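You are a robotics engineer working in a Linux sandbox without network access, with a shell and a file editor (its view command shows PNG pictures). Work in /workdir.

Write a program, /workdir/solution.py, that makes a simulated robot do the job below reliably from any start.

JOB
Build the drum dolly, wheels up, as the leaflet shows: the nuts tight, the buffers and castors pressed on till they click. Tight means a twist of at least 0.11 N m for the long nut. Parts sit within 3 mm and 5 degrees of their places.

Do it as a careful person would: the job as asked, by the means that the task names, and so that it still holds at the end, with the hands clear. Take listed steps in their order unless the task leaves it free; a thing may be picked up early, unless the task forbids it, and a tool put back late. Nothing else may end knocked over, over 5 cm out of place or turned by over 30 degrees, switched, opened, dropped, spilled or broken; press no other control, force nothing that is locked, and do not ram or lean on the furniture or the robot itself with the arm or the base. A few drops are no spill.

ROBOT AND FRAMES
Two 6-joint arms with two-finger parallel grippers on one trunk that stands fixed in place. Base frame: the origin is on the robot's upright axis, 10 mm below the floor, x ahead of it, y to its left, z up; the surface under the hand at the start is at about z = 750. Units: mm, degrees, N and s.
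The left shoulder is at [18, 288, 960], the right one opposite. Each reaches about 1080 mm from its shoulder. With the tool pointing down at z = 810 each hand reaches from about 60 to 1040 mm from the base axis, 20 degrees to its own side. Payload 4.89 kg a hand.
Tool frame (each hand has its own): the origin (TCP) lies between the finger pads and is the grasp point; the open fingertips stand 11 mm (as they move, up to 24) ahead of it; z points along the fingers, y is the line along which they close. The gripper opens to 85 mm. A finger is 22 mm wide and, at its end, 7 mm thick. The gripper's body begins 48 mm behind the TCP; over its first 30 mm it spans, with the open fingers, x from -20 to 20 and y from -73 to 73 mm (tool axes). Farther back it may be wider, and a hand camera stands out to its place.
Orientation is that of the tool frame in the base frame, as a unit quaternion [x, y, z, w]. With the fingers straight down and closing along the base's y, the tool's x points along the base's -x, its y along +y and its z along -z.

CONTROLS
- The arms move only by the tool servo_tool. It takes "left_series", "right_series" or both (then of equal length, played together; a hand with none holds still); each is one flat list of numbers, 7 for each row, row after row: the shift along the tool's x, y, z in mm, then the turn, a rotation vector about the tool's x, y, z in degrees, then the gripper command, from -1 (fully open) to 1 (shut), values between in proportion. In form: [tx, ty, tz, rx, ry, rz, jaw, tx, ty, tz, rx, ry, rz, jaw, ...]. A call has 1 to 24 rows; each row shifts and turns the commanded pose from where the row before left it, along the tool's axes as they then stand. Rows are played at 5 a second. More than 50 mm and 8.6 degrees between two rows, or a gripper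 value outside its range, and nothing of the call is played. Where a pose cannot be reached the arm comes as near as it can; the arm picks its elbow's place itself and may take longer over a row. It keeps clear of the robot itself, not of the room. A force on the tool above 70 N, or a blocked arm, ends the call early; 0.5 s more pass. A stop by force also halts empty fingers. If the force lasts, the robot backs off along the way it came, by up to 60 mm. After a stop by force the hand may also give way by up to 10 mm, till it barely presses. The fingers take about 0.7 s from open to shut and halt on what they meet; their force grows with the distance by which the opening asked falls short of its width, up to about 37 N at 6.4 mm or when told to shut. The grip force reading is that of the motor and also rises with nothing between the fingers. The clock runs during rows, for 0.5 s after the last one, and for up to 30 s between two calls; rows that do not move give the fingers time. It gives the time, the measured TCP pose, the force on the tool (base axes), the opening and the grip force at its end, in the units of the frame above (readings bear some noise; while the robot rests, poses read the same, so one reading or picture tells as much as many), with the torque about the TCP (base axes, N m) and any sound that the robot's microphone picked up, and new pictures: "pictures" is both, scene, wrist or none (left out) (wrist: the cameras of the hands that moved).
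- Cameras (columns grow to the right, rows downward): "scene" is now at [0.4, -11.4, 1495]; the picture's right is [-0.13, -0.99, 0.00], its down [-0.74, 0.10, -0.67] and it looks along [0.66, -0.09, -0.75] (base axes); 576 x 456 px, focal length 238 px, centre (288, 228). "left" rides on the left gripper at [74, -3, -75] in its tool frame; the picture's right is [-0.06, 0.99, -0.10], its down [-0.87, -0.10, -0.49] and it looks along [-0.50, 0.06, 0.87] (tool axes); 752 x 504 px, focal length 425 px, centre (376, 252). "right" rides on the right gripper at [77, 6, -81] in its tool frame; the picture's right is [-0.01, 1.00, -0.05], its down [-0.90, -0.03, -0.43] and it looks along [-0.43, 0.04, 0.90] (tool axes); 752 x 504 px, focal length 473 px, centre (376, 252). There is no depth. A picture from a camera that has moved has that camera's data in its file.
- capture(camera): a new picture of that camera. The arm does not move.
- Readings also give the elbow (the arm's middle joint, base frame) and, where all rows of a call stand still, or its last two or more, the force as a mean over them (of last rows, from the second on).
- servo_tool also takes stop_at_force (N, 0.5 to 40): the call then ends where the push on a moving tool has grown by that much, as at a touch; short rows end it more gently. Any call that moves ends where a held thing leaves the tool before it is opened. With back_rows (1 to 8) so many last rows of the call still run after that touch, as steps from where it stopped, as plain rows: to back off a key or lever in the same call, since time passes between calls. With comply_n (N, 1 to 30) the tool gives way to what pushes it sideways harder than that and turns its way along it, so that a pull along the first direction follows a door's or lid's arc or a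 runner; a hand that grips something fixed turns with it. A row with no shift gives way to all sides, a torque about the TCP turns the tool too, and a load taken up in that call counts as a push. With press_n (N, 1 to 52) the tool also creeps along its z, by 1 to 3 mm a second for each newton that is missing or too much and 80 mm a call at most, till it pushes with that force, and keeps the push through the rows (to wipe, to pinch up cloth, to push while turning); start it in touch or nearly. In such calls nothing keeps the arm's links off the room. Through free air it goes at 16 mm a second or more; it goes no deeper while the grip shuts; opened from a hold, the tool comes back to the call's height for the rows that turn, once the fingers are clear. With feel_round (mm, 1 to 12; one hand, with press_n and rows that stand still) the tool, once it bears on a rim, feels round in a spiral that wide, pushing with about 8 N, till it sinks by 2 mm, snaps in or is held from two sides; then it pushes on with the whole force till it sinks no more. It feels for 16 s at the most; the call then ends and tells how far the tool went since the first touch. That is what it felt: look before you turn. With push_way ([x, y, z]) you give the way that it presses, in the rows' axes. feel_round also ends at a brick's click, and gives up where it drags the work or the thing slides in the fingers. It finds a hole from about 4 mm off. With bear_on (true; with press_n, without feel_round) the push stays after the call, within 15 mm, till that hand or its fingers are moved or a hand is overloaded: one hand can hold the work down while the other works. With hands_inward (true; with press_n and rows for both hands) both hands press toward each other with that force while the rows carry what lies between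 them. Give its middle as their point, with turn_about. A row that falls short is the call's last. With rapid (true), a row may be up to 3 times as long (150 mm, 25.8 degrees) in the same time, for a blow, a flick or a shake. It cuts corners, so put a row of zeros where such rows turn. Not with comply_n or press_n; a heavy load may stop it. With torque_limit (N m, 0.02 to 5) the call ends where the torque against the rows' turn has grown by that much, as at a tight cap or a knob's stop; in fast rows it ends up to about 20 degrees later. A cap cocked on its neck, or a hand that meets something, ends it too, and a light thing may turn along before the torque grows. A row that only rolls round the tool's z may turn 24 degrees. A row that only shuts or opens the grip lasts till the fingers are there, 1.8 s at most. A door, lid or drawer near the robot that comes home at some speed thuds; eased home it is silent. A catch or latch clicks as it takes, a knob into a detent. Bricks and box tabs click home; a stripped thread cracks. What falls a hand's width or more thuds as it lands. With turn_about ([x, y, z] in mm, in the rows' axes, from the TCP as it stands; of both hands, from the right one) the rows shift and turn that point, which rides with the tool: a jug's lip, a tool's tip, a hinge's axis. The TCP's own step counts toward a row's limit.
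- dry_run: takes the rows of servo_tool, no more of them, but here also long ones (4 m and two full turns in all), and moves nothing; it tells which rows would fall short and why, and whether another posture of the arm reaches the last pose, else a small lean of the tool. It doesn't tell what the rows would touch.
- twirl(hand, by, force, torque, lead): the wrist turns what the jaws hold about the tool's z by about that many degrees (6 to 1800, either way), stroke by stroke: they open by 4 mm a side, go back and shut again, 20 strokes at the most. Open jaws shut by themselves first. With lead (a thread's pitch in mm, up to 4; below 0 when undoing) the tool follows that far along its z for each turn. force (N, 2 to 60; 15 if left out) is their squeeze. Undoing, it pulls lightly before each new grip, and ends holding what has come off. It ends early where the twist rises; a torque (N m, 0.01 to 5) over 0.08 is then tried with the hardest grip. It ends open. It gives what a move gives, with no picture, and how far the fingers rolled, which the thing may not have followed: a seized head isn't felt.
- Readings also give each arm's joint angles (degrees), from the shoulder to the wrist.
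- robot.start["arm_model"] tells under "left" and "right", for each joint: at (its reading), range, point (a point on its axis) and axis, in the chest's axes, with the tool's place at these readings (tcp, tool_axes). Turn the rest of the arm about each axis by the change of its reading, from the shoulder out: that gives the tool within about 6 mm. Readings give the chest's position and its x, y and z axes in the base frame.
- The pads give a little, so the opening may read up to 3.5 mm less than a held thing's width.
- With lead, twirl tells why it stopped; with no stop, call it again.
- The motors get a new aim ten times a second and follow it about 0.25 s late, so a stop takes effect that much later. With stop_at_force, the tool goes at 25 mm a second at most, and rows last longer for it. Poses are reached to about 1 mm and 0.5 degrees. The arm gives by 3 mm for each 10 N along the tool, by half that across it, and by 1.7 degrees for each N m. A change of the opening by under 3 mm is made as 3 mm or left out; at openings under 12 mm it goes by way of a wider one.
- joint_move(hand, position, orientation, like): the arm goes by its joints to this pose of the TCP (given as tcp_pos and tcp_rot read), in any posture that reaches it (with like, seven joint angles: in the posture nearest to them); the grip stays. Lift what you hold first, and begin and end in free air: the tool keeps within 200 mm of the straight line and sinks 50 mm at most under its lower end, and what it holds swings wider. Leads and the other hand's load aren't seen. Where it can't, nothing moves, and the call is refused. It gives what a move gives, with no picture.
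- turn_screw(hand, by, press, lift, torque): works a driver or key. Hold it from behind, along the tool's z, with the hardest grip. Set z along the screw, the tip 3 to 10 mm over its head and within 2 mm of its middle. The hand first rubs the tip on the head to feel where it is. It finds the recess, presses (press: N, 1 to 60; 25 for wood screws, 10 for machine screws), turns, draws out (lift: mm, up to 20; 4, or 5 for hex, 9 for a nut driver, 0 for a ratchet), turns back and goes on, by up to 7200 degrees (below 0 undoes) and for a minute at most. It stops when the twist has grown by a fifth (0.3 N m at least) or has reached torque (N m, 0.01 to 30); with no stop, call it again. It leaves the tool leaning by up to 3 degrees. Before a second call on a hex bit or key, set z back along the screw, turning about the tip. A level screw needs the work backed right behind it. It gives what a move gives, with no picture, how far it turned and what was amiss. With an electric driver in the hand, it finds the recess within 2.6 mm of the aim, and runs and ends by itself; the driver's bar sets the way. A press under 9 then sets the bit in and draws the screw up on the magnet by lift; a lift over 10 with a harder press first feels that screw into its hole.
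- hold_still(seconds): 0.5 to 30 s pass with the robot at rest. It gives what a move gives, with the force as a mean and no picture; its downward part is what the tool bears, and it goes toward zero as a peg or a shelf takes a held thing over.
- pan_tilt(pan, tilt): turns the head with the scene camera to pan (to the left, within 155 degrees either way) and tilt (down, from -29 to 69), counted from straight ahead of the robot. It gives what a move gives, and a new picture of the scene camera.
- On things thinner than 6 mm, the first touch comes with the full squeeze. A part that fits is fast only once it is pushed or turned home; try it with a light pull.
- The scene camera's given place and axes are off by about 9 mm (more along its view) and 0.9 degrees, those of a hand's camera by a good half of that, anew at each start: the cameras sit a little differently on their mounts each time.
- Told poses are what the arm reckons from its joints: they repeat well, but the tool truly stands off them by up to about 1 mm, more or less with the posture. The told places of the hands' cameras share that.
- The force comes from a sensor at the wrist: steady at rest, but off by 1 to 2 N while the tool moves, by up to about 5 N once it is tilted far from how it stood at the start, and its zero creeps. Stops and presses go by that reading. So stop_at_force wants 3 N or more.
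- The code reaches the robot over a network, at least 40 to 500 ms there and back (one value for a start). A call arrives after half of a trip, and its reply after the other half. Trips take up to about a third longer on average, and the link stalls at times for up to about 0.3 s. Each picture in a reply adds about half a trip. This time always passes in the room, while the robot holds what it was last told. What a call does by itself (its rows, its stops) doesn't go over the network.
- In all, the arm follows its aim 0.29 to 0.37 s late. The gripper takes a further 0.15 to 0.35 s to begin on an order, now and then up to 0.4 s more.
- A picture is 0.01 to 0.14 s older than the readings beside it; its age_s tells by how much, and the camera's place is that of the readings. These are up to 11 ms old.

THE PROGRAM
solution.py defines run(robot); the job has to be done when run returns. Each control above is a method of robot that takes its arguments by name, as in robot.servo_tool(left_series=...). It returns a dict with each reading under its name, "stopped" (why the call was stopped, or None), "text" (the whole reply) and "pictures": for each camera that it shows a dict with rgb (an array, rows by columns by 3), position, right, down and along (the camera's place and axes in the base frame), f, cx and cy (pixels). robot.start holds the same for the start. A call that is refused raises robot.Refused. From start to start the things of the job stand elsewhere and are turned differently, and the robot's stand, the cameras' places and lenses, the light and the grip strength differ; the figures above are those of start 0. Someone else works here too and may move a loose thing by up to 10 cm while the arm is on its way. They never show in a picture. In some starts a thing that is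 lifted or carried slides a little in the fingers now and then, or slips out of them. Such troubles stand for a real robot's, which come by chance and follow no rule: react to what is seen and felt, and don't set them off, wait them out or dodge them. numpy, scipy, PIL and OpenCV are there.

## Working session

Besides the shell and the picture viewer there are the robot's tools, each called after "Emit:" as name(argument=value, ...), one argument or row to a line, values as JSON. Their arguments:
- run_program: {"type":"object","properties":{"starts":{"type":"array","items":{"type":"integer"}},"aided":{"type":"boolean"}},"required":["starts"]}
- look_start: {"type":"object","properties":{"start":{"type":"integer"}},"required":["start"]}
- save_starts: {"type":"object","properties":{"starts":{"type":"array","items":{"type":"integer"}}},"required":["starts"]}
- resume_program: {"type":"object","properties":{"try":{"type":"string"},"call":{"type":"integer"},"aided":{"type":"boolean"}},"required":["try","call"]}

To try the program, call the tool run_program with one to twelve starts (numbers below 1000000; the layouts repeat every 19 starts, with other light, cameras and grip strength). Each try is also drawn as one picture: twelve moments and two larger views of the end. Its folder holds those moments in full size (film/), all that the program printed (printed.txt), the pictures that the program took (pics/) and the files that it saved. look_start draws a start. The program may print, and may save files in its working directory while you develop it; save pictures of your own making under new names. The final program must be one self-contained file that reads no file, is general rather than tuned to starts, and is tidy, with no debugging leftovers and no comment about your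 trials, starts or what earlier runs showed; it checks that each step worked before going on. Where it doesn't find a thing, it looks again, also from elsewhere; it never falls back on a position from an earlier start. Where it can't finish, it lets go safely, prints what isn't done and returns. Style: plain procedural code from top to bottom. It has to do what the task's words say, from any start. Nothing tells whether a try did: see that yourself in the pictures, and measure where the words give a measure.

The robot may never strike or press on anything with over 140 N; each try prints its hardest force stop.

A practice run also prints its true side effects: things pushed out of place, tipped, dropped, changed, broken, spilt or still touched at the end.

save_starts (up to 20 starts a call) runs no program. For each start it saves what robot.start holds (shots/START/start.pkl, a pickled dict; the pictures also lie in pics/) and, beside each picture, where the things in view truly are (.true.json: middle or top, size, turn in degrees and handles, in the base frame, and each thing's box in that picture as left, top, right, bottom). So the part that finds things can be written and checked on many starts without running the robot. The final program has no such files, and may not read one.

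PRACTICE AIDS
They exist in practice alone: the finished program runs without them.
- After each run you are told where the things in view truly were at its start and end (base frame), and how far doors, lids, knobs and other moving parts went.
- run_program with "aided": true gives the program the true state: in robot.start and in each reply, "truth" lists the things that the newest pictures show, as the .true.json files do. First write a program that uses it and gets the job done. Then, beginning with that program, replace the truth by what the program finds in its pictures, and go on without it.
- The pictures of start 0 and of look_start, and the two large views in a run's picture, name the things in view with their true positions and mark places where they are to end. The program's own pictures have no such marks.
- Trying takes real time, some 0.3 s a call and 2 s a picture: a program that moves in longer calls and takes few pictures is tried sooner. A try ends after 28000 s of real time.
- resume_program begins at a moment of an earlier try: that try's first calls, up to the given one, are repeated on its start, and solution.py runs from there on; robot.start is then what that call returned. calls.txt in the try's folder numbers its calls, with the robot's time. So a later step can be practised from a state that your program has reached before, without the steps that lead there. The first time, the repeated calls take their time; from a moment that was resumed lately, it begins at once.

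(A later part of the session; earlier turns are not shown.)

View /workdir/v/a.png

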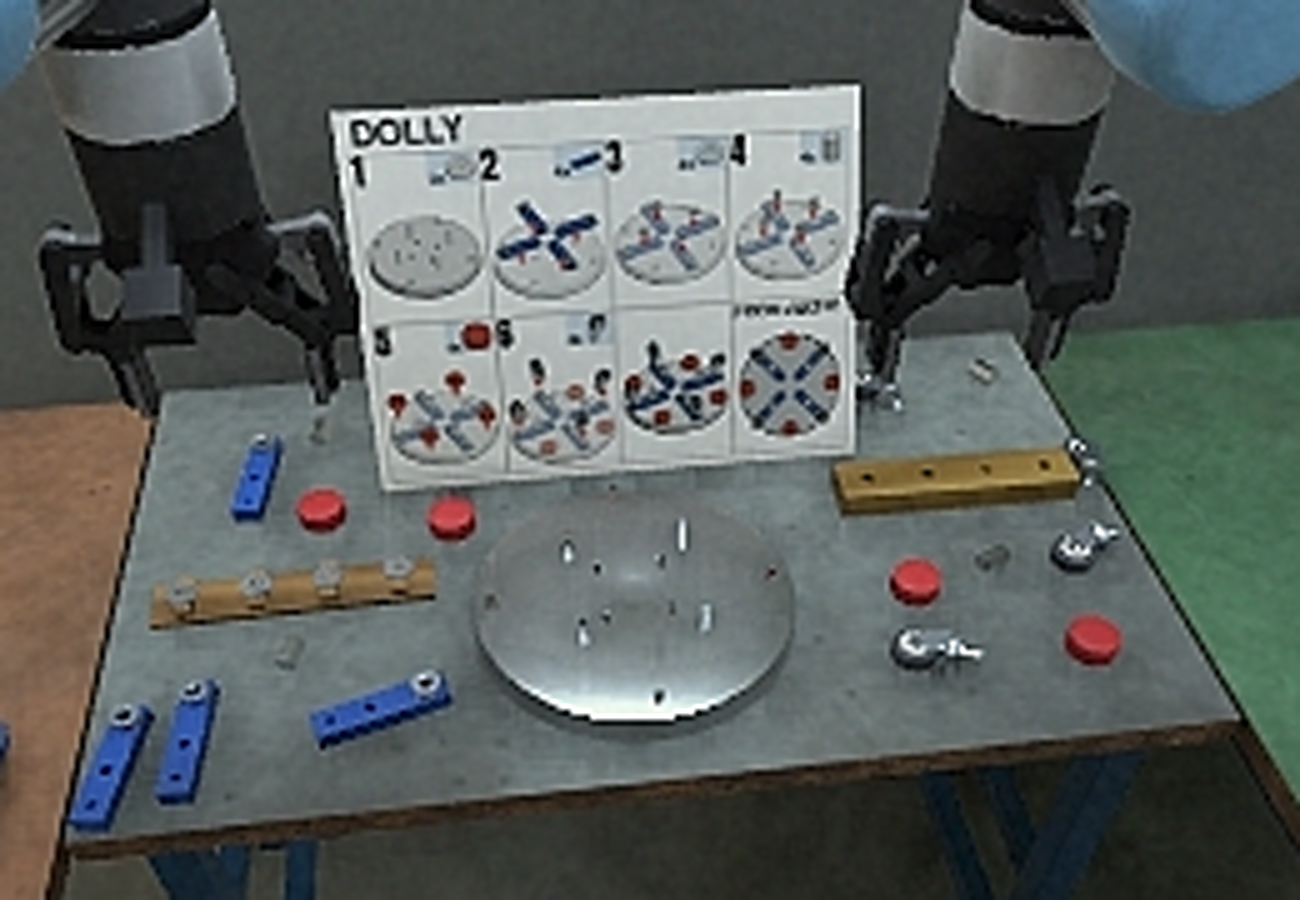

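View /workdir/v/b.png

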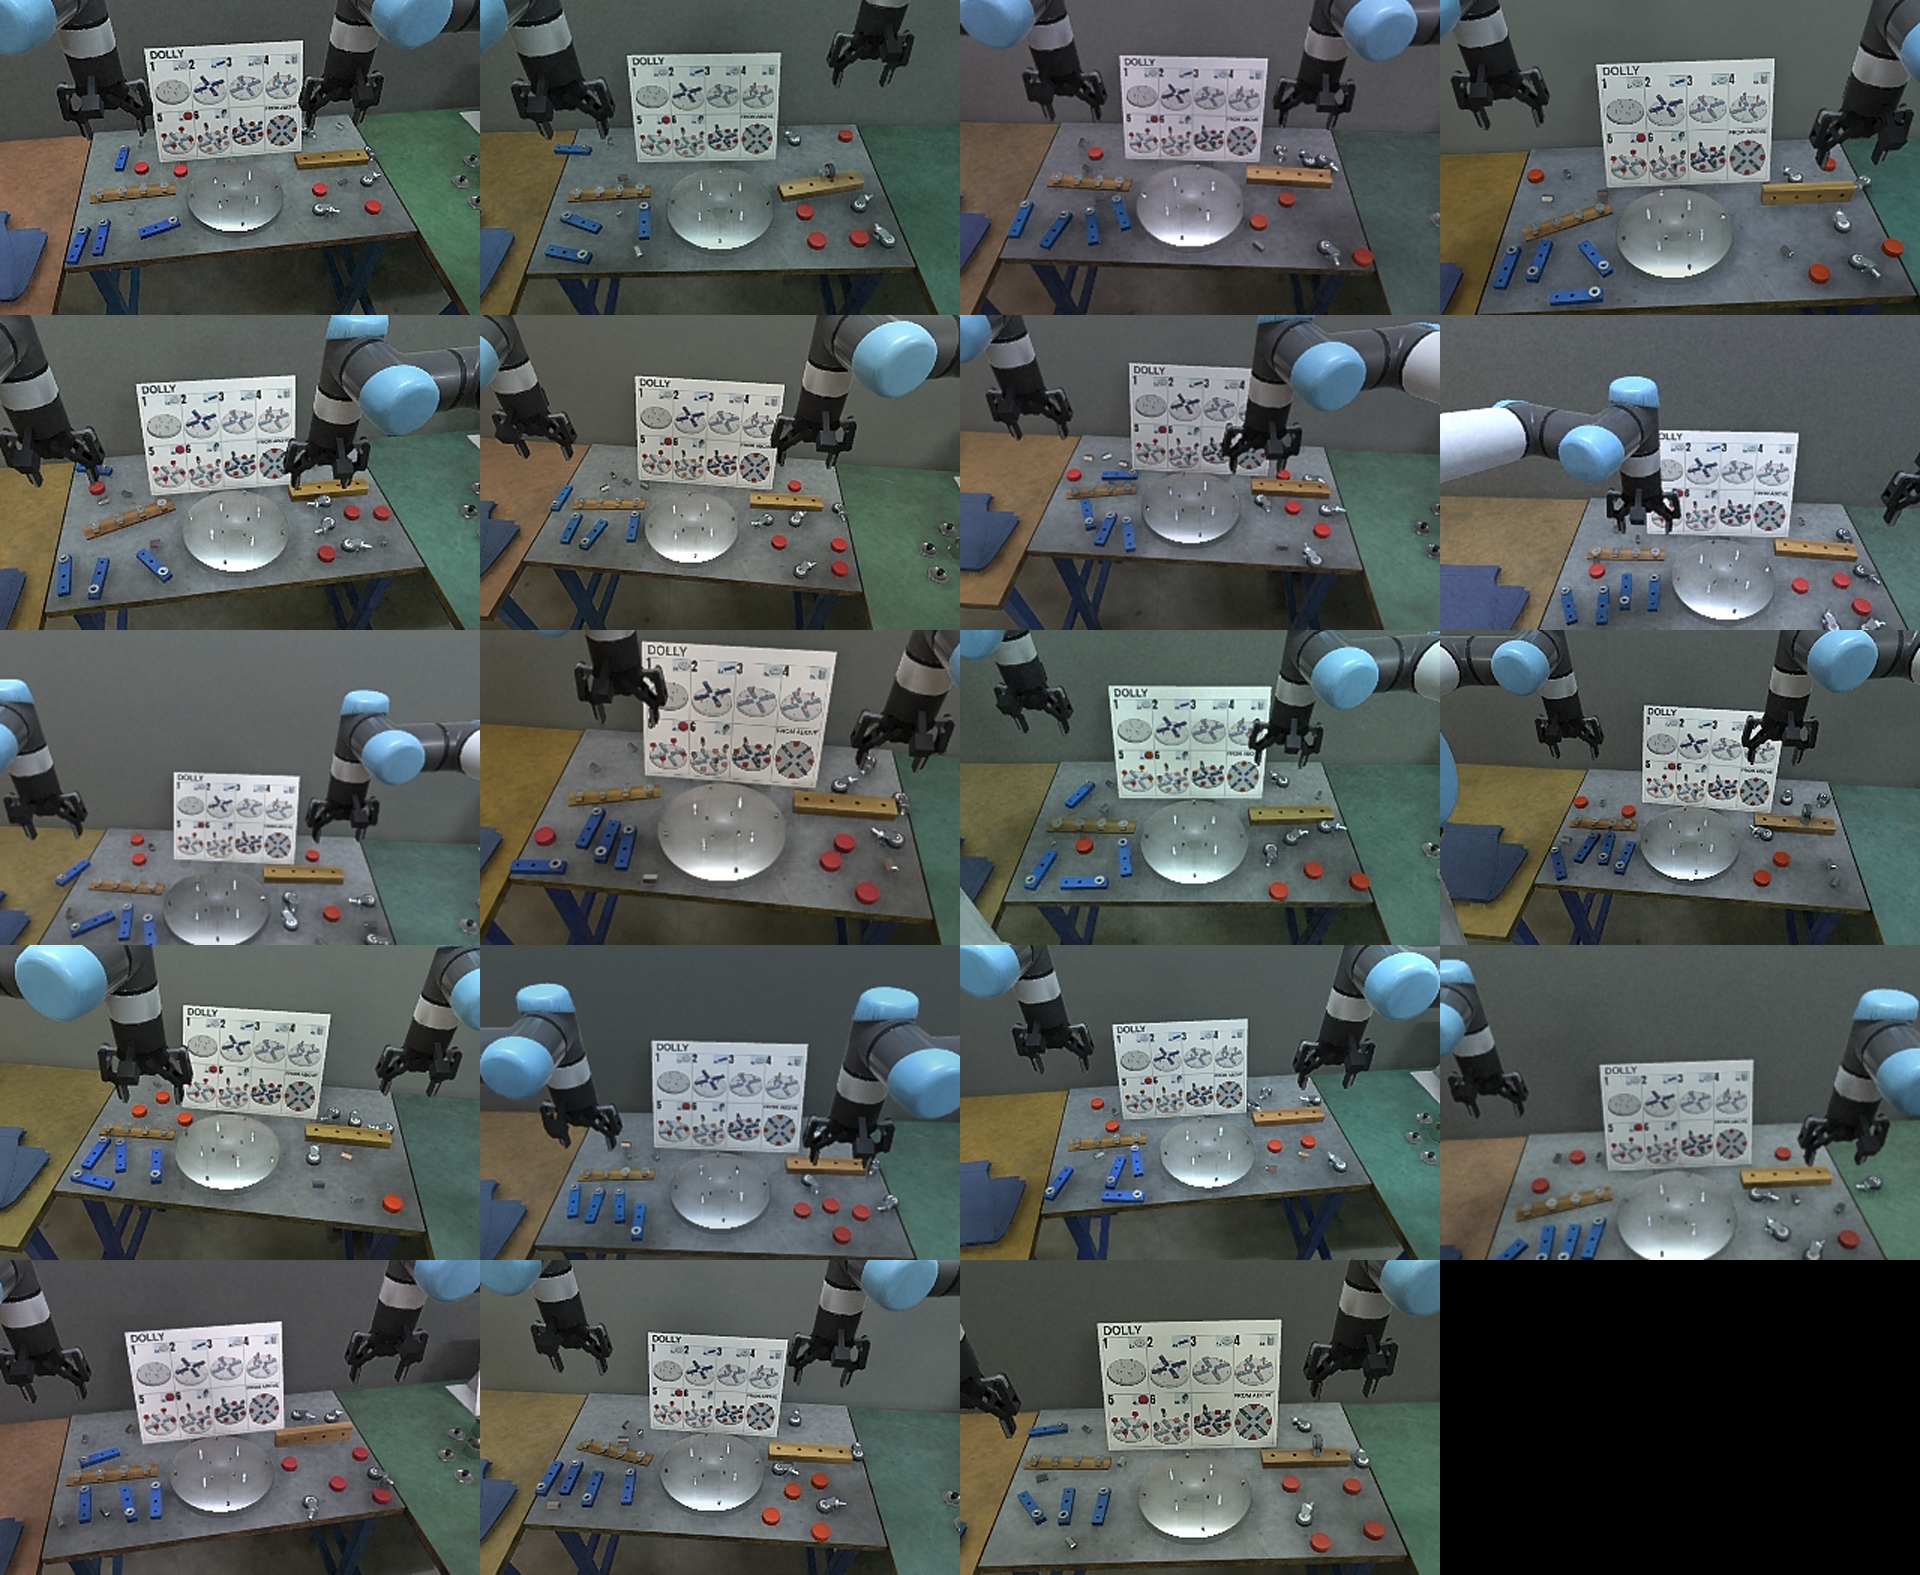

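```bash
cd /workdir && python3 -c "
import json,pickle
for i in range(19):
    d=pickle.load(open(f'shots/{i}/start.pkl','rb'))
    print('---',i,d['left_tcp_pos'],d['right_tcp_pos'],d['left_tcp_rot'],[(k,p['f'],p['rgb'].shape) for k,p in d['pictures'].items()])
    T=json.load(open(f'shots/{i}/pics/000_scene.true.json'))['things']
    T.sort(key=lambda t:t['name'])
    last=None
    s=''
    for t in T:
        if t['name']!=last:
            s+='\n  %s %s:'%(t['name'],[int(x) for x in t['size']]); last=t['name']
        s+=' (%d,%d,%d y%d t%d)'%(*t['centre'],t['yaw'],t['tilt'])
    print(s[1:])
"
```

```text
--- 0 [546.0, 125.8, 1106.0] [546.7, -283.9, 1090.9] [0.0, 1.0, 0.0, 0.0] [('scene', 238.2, (456, 576, 3)), ('right', 472.6, (504, 752, 3)), ('left', 425.2, (504, 752, 3))]
  dolly leg [107, 25, 23]: (599,101,761 y-73 t0) (896,219,761 y-7 t0) (570,302,761 y-10 t0) (588,248,761 y-4 t0)
  dolly pan [274, 274, 58]: (683,-110,779 y-88 t0)
  long nut [17, 19, 27]: (701,-434,758 y113 t90) (669,175,758 y163 t90) (972,-517,758 y31 t90)
  round buffer [43, 43, 20]: (813,39,760 y-177 t0) (840,157,760 y30 t0)
  swivel castor [45, 27, 71]: (699,-521,762 y-171 t94) (945,-393,762 y106 t94)
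  thick washer [25, 25, 3]: (739,267,768 y-87 t0) (742,206,768 y97 t0) (743,146,768 y-89 t0) (747,86,768 y87 t0)
--- 1 [513.5, 226.0, 1099.2] [664.1, -300.3, 1095.0] [-0.002, 1.0, -0.001, 0.002] [('scene', 250.6, (456, 576, 3)), ('right', 458.6, (504, 752, 3)), ('left', 418.6, (504, 752, 3))]
  dolly leg [110, 26, 24]: (603,172,751 y5 t0) (601,333,751 y66 t0) (888,420,751 y-96 t0) (505,341,751 y-104 t0)
  dolly pan [282, 282, 60]: (638,-22,769 y-92 t0)
  long nut [17, 20, 28]: (925,311,747 y-169 t90) (508,177,747 y24 t90) (637,244,747 y28 t90)
  round buffer [44, 44, 21]: (528,-253,749 y174 t0) (929,-423,749 y159 t0)
  swivel castor [46, 27, 73]: (924,-253,752 y-79 t94) (645,-398,752 y-154 t94)
  thick washer [26, 26, 3]: (701,361,758 y-87 t0) (705,302,758 y76 t0) (707,250,758 y-82 t0) (715,194,758 y89 t0)
--- 2 [590.1, 298.5, 1064.9] [629.2, -168.0, 1047.2] [0.001, 1.0, 0.0, 0.0] [('scene', 246.0, (456, 576, 3)), ('right', 455.3, (504, 752, 3)), ('left', 486.0, (504, 752, 3))]
  dolly leg [114, 27, 25]: (605,256,754 y26 t0) (555,320,754 y19 t0) (537,407,754 y-14 t0) (562,510,754 y2 t0)
  dolly pan [291, 291, 62]: (642,73,773 y-94 t0)
  long nut [18, 20, 29]: (765,391,750 y-122 t90) (525,-106,750 y-135 t90) (655,325,750 y109 t90)
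  round buffer [45, 45, 21]: (600,-108,752 y-35 t0) (513,-353,752 y-85 t0)
  swivel castor [48, 28, 75]: (860,-260,755 y-84 t91) (873,-180,755 y72 t94)
  thick washer [27, 27, 3]: (709,460,762 y-90 t0) (713,401,762 y-91 t0) (712,341,762 y100 t0) (714,282,762 y-94 t0)
--- 3 [655.9, 233.0, 1079.1] [521.5, -334.5, 1055.5] [0.0, 1.0, 0.001, 0.001] [('scene', 281.8, (456, 576, 3)), ('right', 421.9, (504, 752, 3)), ('left', 460.4, (504, 752, 3))]
  dolly leg [108, 25, 23]: (498,165,752 y-90 t0) (596,133,752 y-146 t0) (601,256,752 y170 t0) (589,324,752 y-8 t0)
  dolly pan [276, 276, 59]: (652,-49,770 y-79 t0)
  long nut [17, 19, 27]: (576,-297,749 y27 t90) (808,125,749 y-92 t90) (804,264,749 y-99 t90)
  round buffer [43, 43, 20]: (562,-535,751 y87 t0) (862,-487,751 y-41 t0)
  swivel castor [45, 27, 71]: (826,-378,753 y-84 t94) (653,-451,753 y-114 t94)
  thick washer [25, 25, 3]: (693,278,760 y-43 t0) (709,230,760 y102 t0) (726,179,760 y-64 t0) (745,127,760 y-69 t0)
--- 4 [501.7, 250.7, 1076.7] [523.9, -199.2, 1027.6] [0.0, 1.0, 0.0, 0.001] [('scene', 251.8, (456, 576, 3)), ('right', 488.7, (504, 752, 3)), ('left', 422.6, (504, 752, 3))]
  dolly leg [110, 26, 24]: (553,155,752 y-138 t0) (924,368,752 y-104 t0) (522,281,752 y178 t0) (536,363,752 y11 t0)
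  dolly pan [282, 282, 60]: (652,-50,770 y-105 t0)
  long nut [17, 20, 28]: (809,254,749 y-121 t90) (783,315,749 y-57 t90) (623,155,749 y96 t90)
  round buffer [44, 44, 20]: (697,-456,751 y6 t0) (564,-273,751 y101 t0)
  swivel castor [46, 27, 73]: (583,-352,754 y154 t94) (746,-292,754 y-2 t94)
  thick washer [26, 26, 3]: (680,318,760 y113 t0) (703,259,760 y-66 t0) (730,205,760 y-66 t0) (758,150,760 y-62 t0)
--- 5 [568.0, 382.9, 1061.4] [539.0, -153.5, 1093.3] [0.001, 1.0, 0.0, 0.0] [('scene', 221.7, (456, 576, 3)), ('right', 418.8, (504, 752, 3)), ('left', 454.8, (504, 752, 3))]
  dolly leg [108, 25, 23]: (639,266,757 y4 t0) (602,372,757 y163 t0) (743,517,757 y176 t0) (620,444,757 y-3 t0)
  dolly pan [276, 276, 59]: (646,92,774 y-80 t0)
  long nut [17, 19, 27]: (800,396,753 y-42 t90) (834,329,753 y-126 t90) (863,385,753 y-149 t90)
  round buffer [43, 43, 20]: (849,-229,755 y96 t0) (525,-315,755 y-19 t0)
  swivel castor [45, 27, 71]: (699,-225,758 y-147 t94) (682,-114,758 y12 t94)
  thick washer [25, 25, 3]: (726,445,763 y93 t0) (731,390,763 y-84 t0) (736,333,763 y96 t0) (738,275,763 y73 t0)
--- 6 [618.1, 280.3, 1083.6] [537.1, -160.0, 1056.3] [0.0, 1.0, 0.0, 0.0] [('scene', 227.9, (456, 576, 3)), ('right', 461.4, (504, 752, 3)), ('left', 491.3, (504, 752, 3))]
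  dolly leg [116, 27, 25]: (624,143,754 y11 t0) (645,209,754 y-12 t0) (703,270,754 y-162 t0) (875,195,754 y-90 t0)
  dolly pan [298, 298, 63]: (721,-35,773 y-81 t0)
  long nut [18, 21, 30]: (980,252,750 y-55 t90) (972,312,750 y-97 t90) (938,188,750 y-110 t90)
  round buffer [46, 46, 22]: (713,-345,752 y-87 t0) (620,-408,752 y94 t0)
  swivel castor [49, 29, 77]: (830,-443,755 y144 t94) (728,-256,755 y92 t94)
  thick washer [27, 27, 3]: (796,322,759 y-102 t0) (805,273,759 y-85 t0) (808,214,759 y-62 t0) (809,163,759 y-79 t0)
--- 7 [554.8, 80.2, 1023.9] [486.9, -408.9, 1111.3] [0.0, 1.0, 0.0, 0.001] [('scene', 229.2, (456, 576, 3)), ('right', 445.8, (504, 752, 3)), ('left', 475.9, (504, 752, 3))]
  dolly leg [112, 26, 24]: (592,79,761 y1 t0) (594,153,761 y-176 t0) (550,207,761 y7 t0) (547,296,761 y23 t0)
  dolly pan [286, 286, 61]: (641,-109,780 y-81 t0)
  long nut [17, 20, 28]: (841,218,758 y-170 t90) (891,-389,758 y19 t90) (797,142,758 y7 t90)
  round buffer [45, 45, 21]: (620,-319,760 y139 t0) (555,-459,760 y46 t0)
  swivel castor [47, 28, 74]: (506,-366,763 y-110 t94) (811,-503,762 y71 t92)
  thick washer [26, 26, 3]: (732,260,767 y-85 t0) (736,201,767 y89 t0) (735,141,767 y88 t0) (735,84,767 y-96 t0)
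--- 8 [647.4, 342.0, 1064.4] [634.6, -258.1, 1043.0] [0.001, 1.0, 0.001, 0.0] [('scene', 243.5, (456, 576, 3)), ('right', 445.4, (504, 752, 3)), ('left', 507.8, (504, 752, 3))]
  dolly leg [115, 27, 25]: (633,186,753 y13 t0) (675,255,753 y4 t0) (672,343,753 y121 t0) (880,455,753 y150 t0)
  dolly pan [295, 295, 63]: (712,12,772 y-89 t0)
  long nut [18, 20, 29]: (631,-398,749 y-88 t90) (713,415,749 y-172 t90) (995,230,749 y24 t90)
  round buffer [46, 46, 21]: (1038,285,751 y-77 t0) (672,-302,751 y-16 t0)
  swivel castor [48, 29, 76]: (565,-394,754 y128 t94) (659,-184,754 y-98 t94)
  thick washer [27, 27, 3]: (827,361,759 y-99 t0) (823,307,759 y88 t0) (810,251,759 y85 t0) (800,202,759 y-82 t0)
--- 9 [602.5, 226.4, 1065.1] [574.8, -228.9, 1025.7] [0.001, 1.0, 0.0, 0.0] [('scene', 276.4, (456, 576, 3)), ('right', 407.4, (504, 752, 3)), ('left', 439.8, (504, 752, 3))]
  dolly leg [118, 28, 26]: (564,275,744 y2 t0) (578,322,744 y178 t0) (614,373,744 y-6 t0) (490,454,744 y-86 t0)
  dolly pan [303, 303, 64]: (632,60,763 y-72 t0)
  long nut [18, 21, 30]: (827,426,740 y-126 t90) (576,-321,740 y18 t90) (920,344,740 y-132 t90)
  round buffer [47, 47, 22]: (576,472,742 y-71 t0) (571,-189,742 y-149 t0)
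  swivel castor [49, 29, 78]: (906,-308,745 y52 t94) (655,-327,745 y-41 t94)
  thick washer [28, 28, 3]: (715,432,750 y95 t0) (725,375,750 y115 t0) (742,320,750 y103 t0) (751,261,750 y-82 t0)
--- 10 [622.0, 413.7, 1058.8] [624.3, -109.0, 1013.4] [0.001, 1.0, 0.0, 0.0] [('scene', 224.1, (456, 576, 3)), ('right', 453.4, (504, 752, 3)), ('left', 417.4, (504, 752, 3))]
  dolly leg [116, 27, 25]: (511,255,756 y18 t0) (421,336,756 y-83 t0) (735,452,756 y-20 t0) (449,460,756 y172 t0)
  dolly pan [296, 296, 63]: (584,77,775 y-83 t0)
  long nut [18, 21, 29]: (683,361,753 y158 t90) (544,467,753 y-137 t90) (789,373,753 y48 t90)
  round buffer [46, 46, 22]: (523,-239,754 y-28 t0) (501,-352,754 y-153 t0)
  swivel castor [48, 29, 77]: (873,-169,757 y-64 t94) (676,-307,757 y164 t94)
  thick washer [27, 27, 3]: (600,472,762 y93 t0) (610,410,762 y-91 t0) (616,347,762 y-86 t0) (621,285,762 y97 t0)
--- 11 [683.9, 289.5, 1055.4] [628.8, -167.5, 1090.5] [0.001, 1.0, 0.0, 0.0] [('scene', 223.1, (456, 576, 3)), ('right', 436.7, (504, 752, 3)), ('left', 437.9, (504, 752, 3))]
  dolly leg [117, 28, 26]: (621,196,753 y171 t0) (652,256,753 y179 t0) (657,317,753 y-16 t0) (591,387,753 y25 t0)
  dolly pan [301, 301, 64]: (685,8,772 y-81 t0)
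  long nut [18, 21, 30]: (685,388,749 y76 t90) (859,312,749 y10 t90) (623,-397,749 y-169 t90)
  round buffer [47, 47, 22]: (819,216,751 y55 t0) (562,-194,751 y-161 t0)
  swivel castor [49, 29, 78]: (739,-213,754 y-49 t94) (915,-326,754 y-128 t94)
  thick washer [28, 28, 3]: (766,374,760 y-95 t0) (764,315,760 y-71 t0) (756,258,760 y61 t0) (756,210,760 y110 t0)
--- 12 [533.5, 172.2, 1097.1] [662.2, -317.5, 1036.8] [0.0, 1.0, 0.0, 0.0] [('scene', 253.0, (456, 576, 3)), ('right', 418.7, (504, 752, 3)), ('left', 499.0, (504, 752, 3))]
  dolly leg [113, 27, 25]: (622,397,759 y76 t0) (681,244,759 y-170 t0) (714,348,759 y14 t0) (721,417,759 y-12 t0)
  dolly pan [289, 289, 61]: (740,59,777 y-110 t0)
  long nut [17, 20, 29]: (598,-268,755 y-75 t90) (638,-178,755 y90 t90) (747,-266,755 y64 t90)
  round buffer [45, 45, 21]: (974,282,757 y137 t0) (872,195,757 y54 t0)
  swivel castor [47, 28, 75]: (912,-238,760 y29 t94) (898,-314,760 y-117 t94) (742,-180,760 y-124 t94)
  thick washer [27, 27, 3]: (814,356,766 y-92 t0) (816,299,766 y90 t0) (807,245,766 y-101 t0)
--- 13 [556.3, 317.5, 1017.3] [533.4, -171.6, 1033.1] [0.0, 1.0, 0.0, 0.0] [('scene', 248.4, (456, 576, 3)), ('right', 440.8, (504, 752, 3)), ('left', 497.5, (504, 752, 3))]
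  dolly leg [108, 25, 23]: (576,259,748 y-172 t0) (622,320,748 y15 t0) (617,385,748 y3 t0) (627,447,748 y16 t0)
  dolly pan [276, 276, 59]: (697,63,766 y-81 t0)
  long nut [17, 19, 27]: (815,268,745 y-142 t90) (865,372,745 y-91 t90)
  round buffer [43, 43, 20]: (649,-154,747 y125 t0) (580,-245,747 y-170 t0)
  swivel castor [45, 27, 71]: (829,-368,749 y55 t94) (740,-184,749 y96 t94) (690,-377,749 y25 t94)
  thick washer [25, 25, 3]: (726,445,754 y97 t0) (733,391,754 y97 t0) (740,337,754 y97 t0) (747,283,754 y97 t0)
--- 14 [649.0, 242.5, 1091.9] [592.5, -305.7, 1077.7] [0.001, 1.0, 0.0, 0.0] [('scene', 230.5, (456, 576, 3)), ('right', 463.3, (504, 752, 3)), ('left', 472.1, (504, 752, 3))]
  dolly leg [111, 26, 24]: (693,132,747 y10 t0) (652,189,747 y169 t0) (564,158,747 y-94 t0) (619,341,747 y162 t0)
  dolly pan [286, 286, 61]: (715,-77,765 y-82 t0)
  long nut [17, 20, 28]: (917,223,743 y-156 t90) (648,-259,743 y-102 t90) (702,-368,743 y-110 t90)
  round buffer [45, 45, 21]: (736,-285,745 y-172 t0) (750,-392,745 y96 t0)
  swivel castor [47, 28, 74]: (997,-299,748 y42 t94) (663,-453,748 y-85 t94)
  thick washer [26, 26, 3]: (775,321,752 y-62 t0) (777,259,752 y-82 t0) (783,203,752 y120 t0) (790,140,752 y-83 t0)
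--- 15 [708.5, 365.3, 1024.7] [539.2, -307.0, 1025.3] [-0.001, 1.0, 0.0, 0.001] [('scene', 265.3, (456, 576, 3)), ('right', 460.2, (504, 752, 3)), ('left', 462.3, (504, 752, 3))]
  dolly leg [115, 27, 25]: (581,180,752 y-9 t0) (560,234,752 y175 t0) (559,289,752 y-176 t0) (524,374,752 y148 t0)
  dolly pan [296, 296, 63]: (637,-16,771 y-106 t0)
  long nut [18, 21, 29]: (656,-430,748 y-40 t90) (866,324,748 y172 t90) (867,203,748 y170 t90)
  round buffer [46, 46, 22]: (560,-418,750 y-143 t0) (755,346,750 y-56 t0)
  swivel castor [48, 29, 77]: (697,-243,753 y146 t94) (596,-257,753 y-75 t94)
  thick washer [27, 27, 3]: (673,360,757 y-65 t0) (685,300,757 y100 t0) (700,241,757 y-73 t0) (721,183,757 y-81 t0)
--- 16 [630.3, 276.0, 1090.6] [642.9, -355.1, 1098.3] [0.0, 1.0, 0.0, 0.0] [('scene', 249.9, (456, 576, 3)), ('right', 440.9, (504, 752, 3)), ('left', 418.9, (504, 752, 3))]
  dolly leg [113, 27, 25]: (645,138,753 y3 t0) (638,209,753 y-164 t0) (819,312,753 y114 t0) (646,319,753 y10 t0)
  dolly pan [290, 290, 62]: (724,-37,771 y-86 t0)
  long nut [17, 20, 29]: (944,241,749 y-24 t90) (902,370,749 y-172 t90) (592,367,749 y-155 t90)
  round buffer [45, 45, 21]: (750,-232,751 y166 t0) (776,-448,751 y-130 t0)
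  swivel castor [47, 28, 75]: (964,-314,754 y146 t94) (678,-473,754 y115 t94)
  thick washer [27, 27, 3]: (743,358,758 y94 t0) (748,296,758 y94 t0) (753,234,758 y94 t0) (757,172,758 y94 t0)
--- 17 [612.5, 335.4, 1081.4] [616.6, -163.8, 1081.5] [-0.001, 1.0, 0.0, -0.001] [('scene', 231.4, (456, 576, 3)), ('right', 440.8, (504, 752, 3)), ('left', 407.3, (504, 752, 3))]
  dolly leg [115, 27, 25]: (565,281,750 y7 t0) (550,376,750 y-179 t0) (575,506,750 y177 t0) (583,447,750 y0 t0)
  dolly pan [294, 294, 63]: (637,59,769 y-77 t0)
  long nut [18, 20, 29]: (745,345,747 y92 t90) (812,350,747 y-18 t90) (487,459,747 y94 t90)
  round buffer [46, 46, 21]: (586,-163,748 y103 t0) (629,-240,748 y176 t0)
  swivel castor [48, 28, 76]: (892,-195,751 y-120 t94) (656,-146,751 y149 t94)
  thick washer [27, 27, 3]: (712,444,755 y-98 t0) (701,387,755 y-109 t0) (686,330,755 y68 t0) (680,272,755 y79 t0)
--- 18 [523.2, 298.2, 1103.8] [617.0, -298.9, 1078.4] [0.0, 1.0, -0.001, 0.0] [('scene', 281.3, (456, 576, 3)), ('right', 499.7, (504, 752, 3)), ('left', 434.8, (504, 752, 3))]
  dolly leg [106, 25, 23]: (660,185,760 y-5 t0) (667,266,760 y-178 t0) (668,349,760 y-144 t0) (952,363,760 y-82 t0)
  dolly pan [271, 271, 58]: (675,-34,777 y-85 t0)
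  long nut [16, 19, 27]: (807,148,757 y-21 t90) (764,343,757 y-70 t90) (558,240,757 y37 t90)
  round buffer [42, 42, 20]: (544,-420,758 y-74 t0) (676,-415,758 y-178 t0)
  swivel castor [44, 26, 70]: (599,-286,761 y-138 t94) (771,-474,761 y-121 t94)
  thick washer [25, 25, 3]: (824,371,767 y85 t0) (820,316,767 y85 t0) (815,260,767 y85 t0) (811,205,767 y85 t0)
```

Emit:
look_start(
  start=1,
)

```text
t: 0.0
left_tcp_pos: [513.5, 226.0, 1099.2]
left_tcp_rot: [-0.002, 1.0, -0.001, 0.002]
left_force: [0.0, 0.0, 0.0]
left_ft_torque: [0.0, 0.0, 0.0]
left_width: 85.3
left_grip_force: 0.1
left_joint angles: [7.3, -2.1, 0.0, 98.5, 96.6, 89.9, 7.5]
left_elbow: [43.1, 415.0, 1385.0]
right_tcp_pos: [664.1, -300.3, 1095.0]
right_tcp_rot: [0.0, 1.0, 0.0, 0.0]
right_force: [0.0, 0.0, 0.0]
right_ft_torque: [0.0, 0.0, 0.0]
right_width: 85.3
right_grip_force: 0.0
right_joint angles: [-1.3, 15.1, 0.0, 79.8, 94.9, 90.0, -1.3]
right_elbow: [171.1, -415.9, 1369.9]
chest position: [-0.1, 0.1, 960.0]
chest axes: [[1.0, 0.0, 0.0], [0.0, 1.0, 0.0], [0.0, 0.0, 1.0]]
head pan, tilt: [-0.8, 48.7]
pictures: runs/002_start1/pics/000_scene.png, runs/002_start1/pics/000_right.png, runs/002_start1/pics/000_left.png
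```

View /workdir/runs/002_start1/pics/000_right.png

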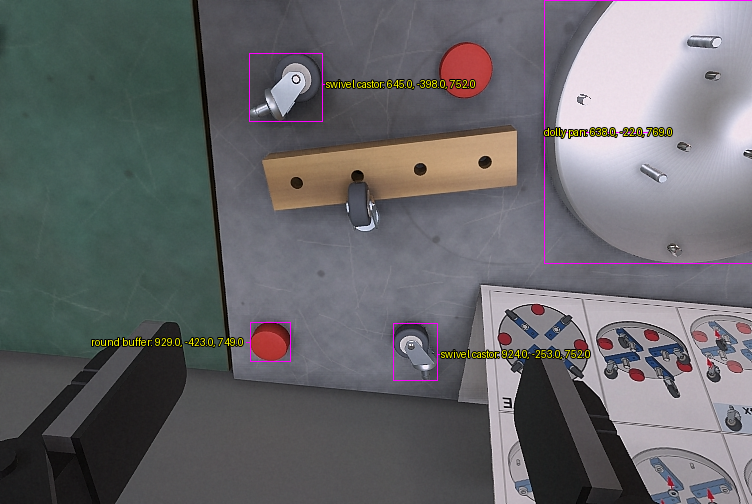

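View /workdir/runs/002_start1/pics/000_left.png

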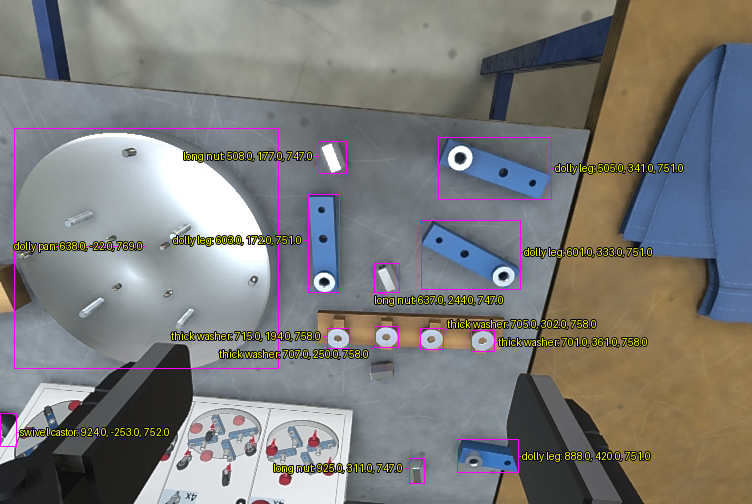

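```bash
cd /workdir && python3 -c "
import json,pickle,numpy as np
from scipy.spatial.transform import Rotation as R
np.set_printoptions(precision=2,suppress=True)
for i in range(19):
    d=pickle.load(open(f'shots/{i}/start.pkl','rb'))
    for h in ('left','right'):
        Rt=R.from_quat(d[h+'_tcp_rot']).as_matrix(); p=d['pictures'][h]
        print(i,h,Rt.T@(np.array(p['position'])-d[h+'_tcp_pos']),Rt.T@p['along'],Rt.T@p['right'],p['f'])
"
```

```text
0 left [ 73.5  -1.8 -75.5] [-0.5   0.06  0.86] [-0.06  0.99 -0.1 ] 425.2
0 right [ 77.    5.6 -81.2] [-0.44  0.04  0.9 ] [-0.01  1.   -0.05] 472.6
1 left [ 76.46   6.05 -78.42] [-0.36 -0.01  0.93] [0.08 1.   0.04] 418.6
1 right [ 81.1   3.4 -78.1] [-0.45 -0.03  0.89] [0.06 1.   0.07] 458.6
2 left [ 77.3   -0.45 -75.  ] [-0.45  0.02  0.89] [-0.05  1.   -0.04] 486.0
2 right [ 85.25   3.63 -79.77] [-0.38 -0.04  0.92] [0.05 1.   0.06] 455.3
3 left [ 77.94   0.16 -79.06] [-0.42 -0.03  0.91] [-0.04  1.    0.01] 460.4
3 right [ 82.1   0.6 -77.9] [-0.49  0.04  0.87] [ 0.02  1.   -0.04] 421.9
4 left [ 76.64  -4.   -79.85] [-0.45 -0.06  0.89] [-0.08  1.    0.03] 422.6
4 right [ 78.4   1.3 -80.7] [-0.45  0.05  0.89] [ 0.08  1.   -0.02] 488.7
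5 left [ 81.7   -2.36 -79.1 ] [-0.48 -0.    0.88] [-0.06  1.   -0.03] 454.8
5 right [ 82.89  -2.87 -77.7 ] [-0.49  0.05  0.87] [-0.03  1.   -0.08] 418.8
6 left [ 75.5  -3.1 -76. ] [-0.5   0.03  0.87] [-0.01  1.   -0.04] 491.3
6 right [ 80.01   4.04 -75.2 ] [-0.36  0.01  0.93] [-0.    1.   -0.02] 461.4
7 left [ 82.34   6.1  -78.16] [-0.46  0.05  0.89] [-0.01  1.   -0.06] 475.9
7 right [ 83.05   3.33 -77.57] [-0.41  0.03  0.91] [-0.01  1.   -0.04] 445.8
8 left [ 81.31   7.49 -75.59] [-0.49  0.02  0.87] [-0.04  1.   -0.04] 507.8
8 right [ 76.5  -3.5 -75.8] [-0.42  0.02  0.91] [0.06 1.   0.01] 445.4
9 left [ 76.29  -2.95 -77.1 ] [-0.46  0.06  0.89] [ 0.05  1.   -0.04] 439.8
9 right [ 80.8   -1.56 -78.2 ] [-0.48  0.01  0.88] [0.07 1.   0.02] 407.4
10 left [ 78.21   6.44 -78.3 ] [-0.47  0.03  0.88] [-0.07  1.   -0.07] 417.4
10 right [ 75.64  -2.1  -78.85] [-0.42  0.03  0.91] [ 0.07  1.   -0.  ] 453.4
11 left [ 76.5    1.55 -77.6 ] [-0.49 -0.04  0.87] [-0.03  1.    0.03] 437.9
11 right [ 77.3  -0.2 -74.4] [-0.37  0.04  0.93] [ 0.08  1.   -0.01] 436.7
12 left [ 76.1  -1.  -73.1] [-0.5   0.03  0.87] [-0.    1.   -0.04] 499.0
12 right [ 75.73   1.2  -78.06] [-0.5  -0.06  0.87] [-0.05  1.    0.03] 418.7
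13 left [ 78.5   5.7 -75. ] [-0.42  0.07  0.91] [-0.    1.   -0.08] 497.5
13 right [ 80.   -5.7 -75.2] [-0.47 -0.03  0.88] [-0.06  1.   -0.  ] 440.8
14 left [ 84.69  -3.67 -77.9 ] [-0.4   0.04  0.92] [-0.07  0.99 -0.08] 472.1
14 right [ 81.    1.6 -77.6] [-0.46 -0.01  0.89] [0.03 1.   0.03] 463.3
15 left [ 82.43   1.77 -81.47] [-0.5   0.05  0.86] [ 0.    1.   -0.06] 462.3
15 right [ 78.4  -7.  -74.8] [-0.45 -0.07  0.89] [-0.01  1.    0.07] 460.2
16 left [ 82.2  -5.  -79. ] [-0.45 -0.06  0.89] [0.05 0.99 0.1 ] 418.9
16 right [ 75.7  -5.3 -78.3] [-0.45  0.01  0.89] [0.03 1.   0.01] 440.9
17 left [ 82.15   5.26 -81.54] [-0.38 -0.01  0.93] [-0.01  1.    0.  ] 407.3
17 right [ 83.59   4.57 -79.6 ] [-0.41  0.03  0.91] [ 0.05  1.   -0.01] 440.8
18 left [ 77.7   -1.56 -80.6 ] [-0.41  0.06  0.91] [ 0.12  0.99 -0.02] 434.8
18 right [ 80.4   1.3 -74.9] [-0.4  -0.05  0.92] [0.07 0.99 0.09] 499.7
```

```bash
mkdir -p /workdir/dev && cd /workdir && cat > dev/base0.py <<'EOF'
import numpy as np, cv2, json, pickle
from scipy.spatial.transform import Rotation as Rot
np.set_printoptions(precision=2, suppress=True, linewidth=160)
S = {}
def A(x): return np.array(x, float)
def pose(h): 
    r=S['r']; return A(r[h+'_tcp_pos']), Rot.from_quat(r[h+'_tcp_rot']).as_matrix()
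def down(yaw=0, pitch=0):
    # yaw: direction the camera looks; pitch: fingers lean toward that direction
    return Rot.from_euler('z',yaw,degrees=True).as_matrix()@Rot.from_euler('y',-pitch,degrees=True).as_matrix()@np.diag([-1.,1,-1])
def rows_to(p0,R0,p1,R1,jaw,step=45,turn=8):
    rv=Rot.from_matrix(R0.T@R1).as_rotvec(degrees=True)
    n=int(max(1,np.ceil(np.linalg.norm(p1-p0)/step),np.ceil(np.linalg.norm(rv)/turn)))
    out=[];R=R0
    for i in range(n):
        out.append([*(R.T@(p1-p0)/n),*(rv/n),jaw]); R=R@Rot.from_rotvec(rv/n,degrees=True).as_matrix()
    return out
def play(h,rows,**k):
    for i in range(0,len(rows),24):
        S['r']=S['robot'].servo_tool(**{h+'_series':[float(x) for r in rows[i:i+24] for x in r]},**k)
        if S['r']['stopped']: print('STOP',S['r']['stopped']); break
    return S['r']
def move(h,p,R=None,jaw=None,step=45,**k):
    p0,R0=pose(h)
    if R is None: R=R0
    if jaw is None: jaw=S['jaw'][h]
    S['jaw'][h]=jaw
    r=play(h,rows_to(p0,R0,A(p),R,jaw,step),**k)
    p1,R1=pose(h)
    print('move',h,A(p),'err',p1-A(p),Rot.from_matrix(R.T@R1).as_rotvec(degrees=True),'t',r['t'],'F',r[h+'_force'],'w',r[h+'_width'],r[h+'_joint angles'])
    return r
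def snap(h):
    S['r']=r=S['robot'].capture(camera=h)
    return r['pictures'][h]
def init(robot):
    S.update(robot=robot,r=robot.start,jaw={'left':-1,'right':-1})
def things(name):
    return [t for t in S['truth'] if t['name']==name]
EOF
cat dev/base0.py - > solution.py <<'EOF'
def run(robot):
    init(robot)
    print(robot.start['truth'])
    print([m for m in dir(robot) if not m.startswith('_')])
    move('left',[500,350,1050],down())
    move('right',[640,-110,1000],down(0,45)); p=snap('right'); print(S['r']['text']); print(S['r'].get('truth'))
    for y in (-210,-10):
        for z,x in ((1040,800),(890,770)):
            move('right',[x,y,z],down(0,45)); snap('right')
    move('right',[683,-110,900],down(0,0)); snap('right'); print(S['r'].get('truth'))
    move('right',[620,-110,840],down(0,0)); snap('right')
    move('right',[560,-110,820],down(0,45)); snap('right')
    move('right',[600,-350,900],down(0,0)); snap('right');print(S['r'].get('truth'))
    move('right',[699,-521,830],down(0,0)); snap('right');print(S['r'].get('truth'))
    move('right',[701,-434,810],down(0,0)); snap('right');print(S['r'].get('truth'))
    move('right',[670,-480,810],down(0,45)); snap('right')
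    move('left',[599,101,830],down(0,0)); snap('left');print(S['r'].get('truth'))
    move('left',[743,146,820],down(0,0)); snap('left')
    move('left',[710,146,810],down(0,45)); snap('left')
    move('left',[570,101,810],down(0,45)); snap('left')
    snap('scene')
EOF
```

```text
(no output)
```

Emit:
run_program(
  starts=[0],
  aided=true,
)

```text
start 0: the program crashed; ended at 4 s after 3 calls; force stops 0; side effects: none; picture: runs/003_start0/film.png
truly, at the start (base frame, mm): dolly pan middle [683.0, -110.0, 779.0], turned -88.0 degrees; dolly leg middle [599.0, 101.0, 761.0], turned -73.0 degrees; thick washer middle [739.0, 267.0, 768.0], turned -87.0 degrees; dolly leg middle [896.0, 219.0, 761.0], turned -7.0 degrees; thick washer middle [742.0, 206.0, 768.0], turned 97.0 degrees; dolly leg middle [570.0, 302.0, 761.0], turned -10.0 degrees; thick washer middle [743.0, 146.0, 768.0], turned -89.0 degrees; dolly leg middle [588.0, 248.0, 761.0], turned -4.0 degrees; thick washer middle [747.0, 86.0, 768.0], turned 87.0 degrees; long nut middle [701.0, -434.0, 758.0], turned 113.0 degrees; swivel castor middle [699.0, -521.0, 762.0], turned -171.0 degrees; round buffer middle [813.0, 39.0, 760.0], turned -177.0 degrees; long nut middle [669.0, 175.0, 758.0], turned 163.0 degrees; swivel castor middle [945.0, -393.0, 762.0], turned 106.0 degrees; round buffer middle [840.0, 157.0, 760.0], turned 30.0 degrees; long nut middle [972.0, -517.0, 758.0], turned 31.0 degrees
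truly, at the end (base frame, mm): dolly pan middle [683.0, -110.0, 779.0], turned -88.0 degrees; dolly leg middle [599.0, 101.0, 761.0], turned -73.0 degrees; thick washer middle [739.0, 267.0, 768.0], turned -87.0 degrees; dolly leg middle [896.0, 219.0, 761.0], turned -7.0 degrees; thick washer middle [742.0, 206.0, 768.0], turned 97.0 degrees; dolly leg middle [570.0, 302.0, 761.0], turned -10.0 degrees; thick washer middle [743.0, 146.0, 768.0], turned -89.0 degrees; dolly leg middle [588.0, 248.0, 761.0], turned -4.0 degrees; thick washer middle [747.0, 86.0, 768.0], turned 87.0 degrees; swivel castor middle [699.0, -521.0, 762.0], turned -171.0 degrees; round buffer middle [813.0, 39.0, 760.0], turned -177.0 degrees; long nut middle [669.0, 175.0, 758.0], turned 163.0 degrees; swivel castor middle [945.0, -393.0, 762.0], turned 106.0 degrees; round buffer middle [840.0, 157.0, 760.0], turned 30.0 degrees; swivel castor middle [596.0, -348.0, 762.0], turned 147.0 degrees; round buffer middle [679.0, -357.0, 760.0], turned 36.0 degrees
z': [766.0, 769.0]}, {'name': 'dolly leg', 'centre': [896.0, 219.0, 761.0], 'size': [107.0, 25.0, 23.0], 'yaw': -7.0, 'tilt': 0, 'foot_top_z': [750.0, 773.0]}, {'name': 'thick washer', 'centre': [742.0, 206.0, 768.0], 'size': [25.0, 25.0, 3.0], 'yaw': 97.0, 'tilt': 0, 'foot_top_z': [766.0, 769.0]}, {'name': 'dolly leg', 'centre': [570.0, 302.0, 761.0], 'size': [107.0, 25.0, 23.0], 'yaw': -10.0, 'tilt': 0, 'foot_top_z': [750.0, 773.0]}, {'name': 'thick washer', 'centre': [743.0, 146.0, 768.0], 'size': [25.0, 25.0, 3.0], 'yaw': -89.0, 'tilt': 0, 'foot_top_z': [766.0, 769.0]}, {'name': 'dolly leg', 'centre': [588.0, 248.0, 761.0], 'size': [107.0, 25.0, 23.0], 'yaw': -4.0, 'tilt': 0, 'foot_top_z': [750.0, 773.0]}, {'name': 'thick washer',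 'centre': [747.0, 86.0, 768.0], 'size': [25.0, 25.0, 3.0], 'yaw': 87.0, 'tilt': 0, 'foot_top_z': [766.0, 769.0]}, {'name': 'swivel castor', 'centre': [699.0, -521.0, 762.0], 'size': [45.0, 27.0, 71.0], 'yaw': -171.0, 'tilt': 94, 'foot_top_z': [747.0, 778.0]}, {'name': 'round buffer', 'centre': [813.0, 39.0, 760.0], 'size': [43.0, 43.0, 20.0], 'yaw': -177.0, 'tilt': 0, 'foot_top_z': [750.0, 770.0]}, {'name': 'long nut', 'centre': [669.0, 175.0, 758.0], 'size': [17.0, 19.0, 27.0], 'yaw': 163.0, 'tilt': 90, 'foot_top_z': [750.0, 766.0]}, {'name': 'swivel castor', 'centre': [945.0, -393.0, 762.0], 'size': [45.0, 27.0, 71.0], 'yaw': 106.0, 'tilt': 94, 'foot_top_z': [747.0, 778.0]}, {'name': 'round buffer', 'centre': [840.0, 157.0, 760.0], 'size': [43.0, 43.0, 20.0], 'yaw': 30.0, 'tilt': 0, 'foot_top_z': [750.0, 770.0]}, {'name': 'swivel castor', 'centre': [596.0, -348.0, 762.0], 'size': [45.0, 27.0, 71.0], 'yaw': 147.0, 'tilt': 94, 'foot_top_z': [747.0, 778.0]}, {'name': 'round buffer', 'centre': [679.0, -357.0, 760.0], 'size': [43.0, 43.0, 20.0], 'yaw': 36.0, 'tilt': 0, 'foot_top_z': [750.0, 770.0]}]
Traceback (most recent call last):
  File "solution.py", line 47, in run
    move('right',[x,y,z],down(0,45)); snap('right')
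    ~~~~^^^^^^^^^^^^^^^^^^^^^^^^^^^^
  File "solution.py", line 24, in move
    p0,R0=pose(h)
          ~~~~^^^
  File "solution.py", line 7, in pose
    r=S['r']; return A(r[h+'_tcp_pos']), Rot.from_quat(r[h+'_tcp_rot']).as_matrix()
                       ~^^^^^^^^^^^^^^
KeyError: 'right_tcp_pos'
```

```bash
cd /workdir && cut -c1-400 runs/003_start0/printed.txt | head -30; cat runs/003_start0/calls.txt | cut -c1-300; ls runs/003_start0
python3 - <<'EOF'
s=open('/workdir/dev/base0.py').read()
s=s.replace("""    S['r']=r=S['robot'].capture(camera=h)
""","""    r=S['robot'].capture(camera=h)
    if 'truth' in r: S['truth']=r['truth']
""")
open('/workdir/dev/base0.py','w').write(s)
EOF
cat dev/base0.py - > solution.py <<'EOF'
def run(robot):
    init(robot)
    move('left',[500,350,1050],down())
    move('right',[640,-110,1000],down(0,45)); p=snap('right')
    for y in (-210,-10):
        for z,x in ((1040,800),(890,770)):
            move('right',[x,y,z],down(0,45)); snap('right')
    move('right',[683,-110,900],down(0,0)); snap('right')
    move('right',[620,-110,840],down(0,0)); snap('right')
    move('right',[560,-110,820],down(0,45)); snap('right')
    move('right',[600,-350,900],down(0,0)); snap('right')
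    move('right',[699,-521,830],down(0,0)); snap('right')
    move('right',[701,-434,810],down(0,0)); snap('right')
    move('right',[670,-480,810],down(0,45)); snap('right')
    move('left',[599,101,830],down(0,0)); snap('left')
    move('left',[743,146,820],down(0,0)); snap('left')
    move('left',[710,146,810],down(0,45)); snap('left')
    move('left',[570,101,810],down(0,45)); snap('left')
    snap('scene')
    print(S['r']['text'])
EOF
```

```text
[{'name': 'dolly pan', 'centre': [683.0, -110.0, 779.0], 'size': [274.0, 274.0, 58.0], 'yaw': -88.0, 'tilt': 0, 'foot_top_z': [750.0, 808.0]}, {'name': 'dolly leg', 'centre': [599.0, 101.0, 761.0], 'size': [107.0, 25.0, 23.0], 'yaw': -73.0, 'tilt': 0, 'foot_top_z': [750.0, 773.0]}, {'name': 'thick washer', 'centre': [739.0, 267.0, 768.0], 'size': [25.0, 25.0, 3.0], 'yaw': -87.0, 'tilt': 0, 'foot_t
['Refused', 'start']
move left [ 500.  350. 1050.] err [-0.1  0.4 -0.2] [0.23 0.   0.  ] t 2.0 F [0.0, -0.4, 0.2] w 85.1 [-8.6, -7.7, 0.0, 110.9, 103.1, 89.8, -8.6]
move right [ 640. -110. 1000.] err [-0.6 -0.3  0.2] [0.19 0.08 0.17] t 4.0 F [-0.2, 0.8, -0.3] w 85.1 [22.0, 17.7, 0.0, 114.1, 174.5, 105.4, 16.1]
taken
[{'name': 'dolly pan', 'centre': [683.0, -110.0, 779.0], 'size': [274.0, 274.0, 58.0], 'yaw': -88.0, 'tilt': 0, 'foot_top_z': [750.0, 808.0]}, {'name': 'dolly leg', 'centre': [599.0, 101.0, 761.0], 'size': [107.0, 25.0, 23.0], 'yaw': -73.0, 'tilt': 0, 'foot_top_z': [750.0, 773.0]}, {'name': 'thick washer', 'centre': [739.0, 267.0, 768.0], 'size': [25.0, 25.0, 3.0], 'yaw': -87.0, 'tilt': 0, 'foot_t
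Traceback (most recent call last):
  File "solution.py", line 47, in run
    move('right',[x,y,z],down(0,45)); snap('right')
    ~~~~^^^^^^^^^^^^^^^^^^^^^^^^^^^^
  File "solution.py", line 24, in move
    p0,R0=pose(h)
          ~~~~^^^
  File "solution.py", line 7, in pose
    r=S['r']; return A(r[h+'_tcp_pos']), Rot.from_quat(r[h+'_tcp_rot']).as_matrix()
                       ~^^^^^^^^^^^^^^
KeyError: 'right_tcp_pos'
1 2.0 s servo_tool
2 4.0 s servo_tool
3 4.1 s capture
calls.txt
film
film.png
pics
printed.txt
solution.py
```

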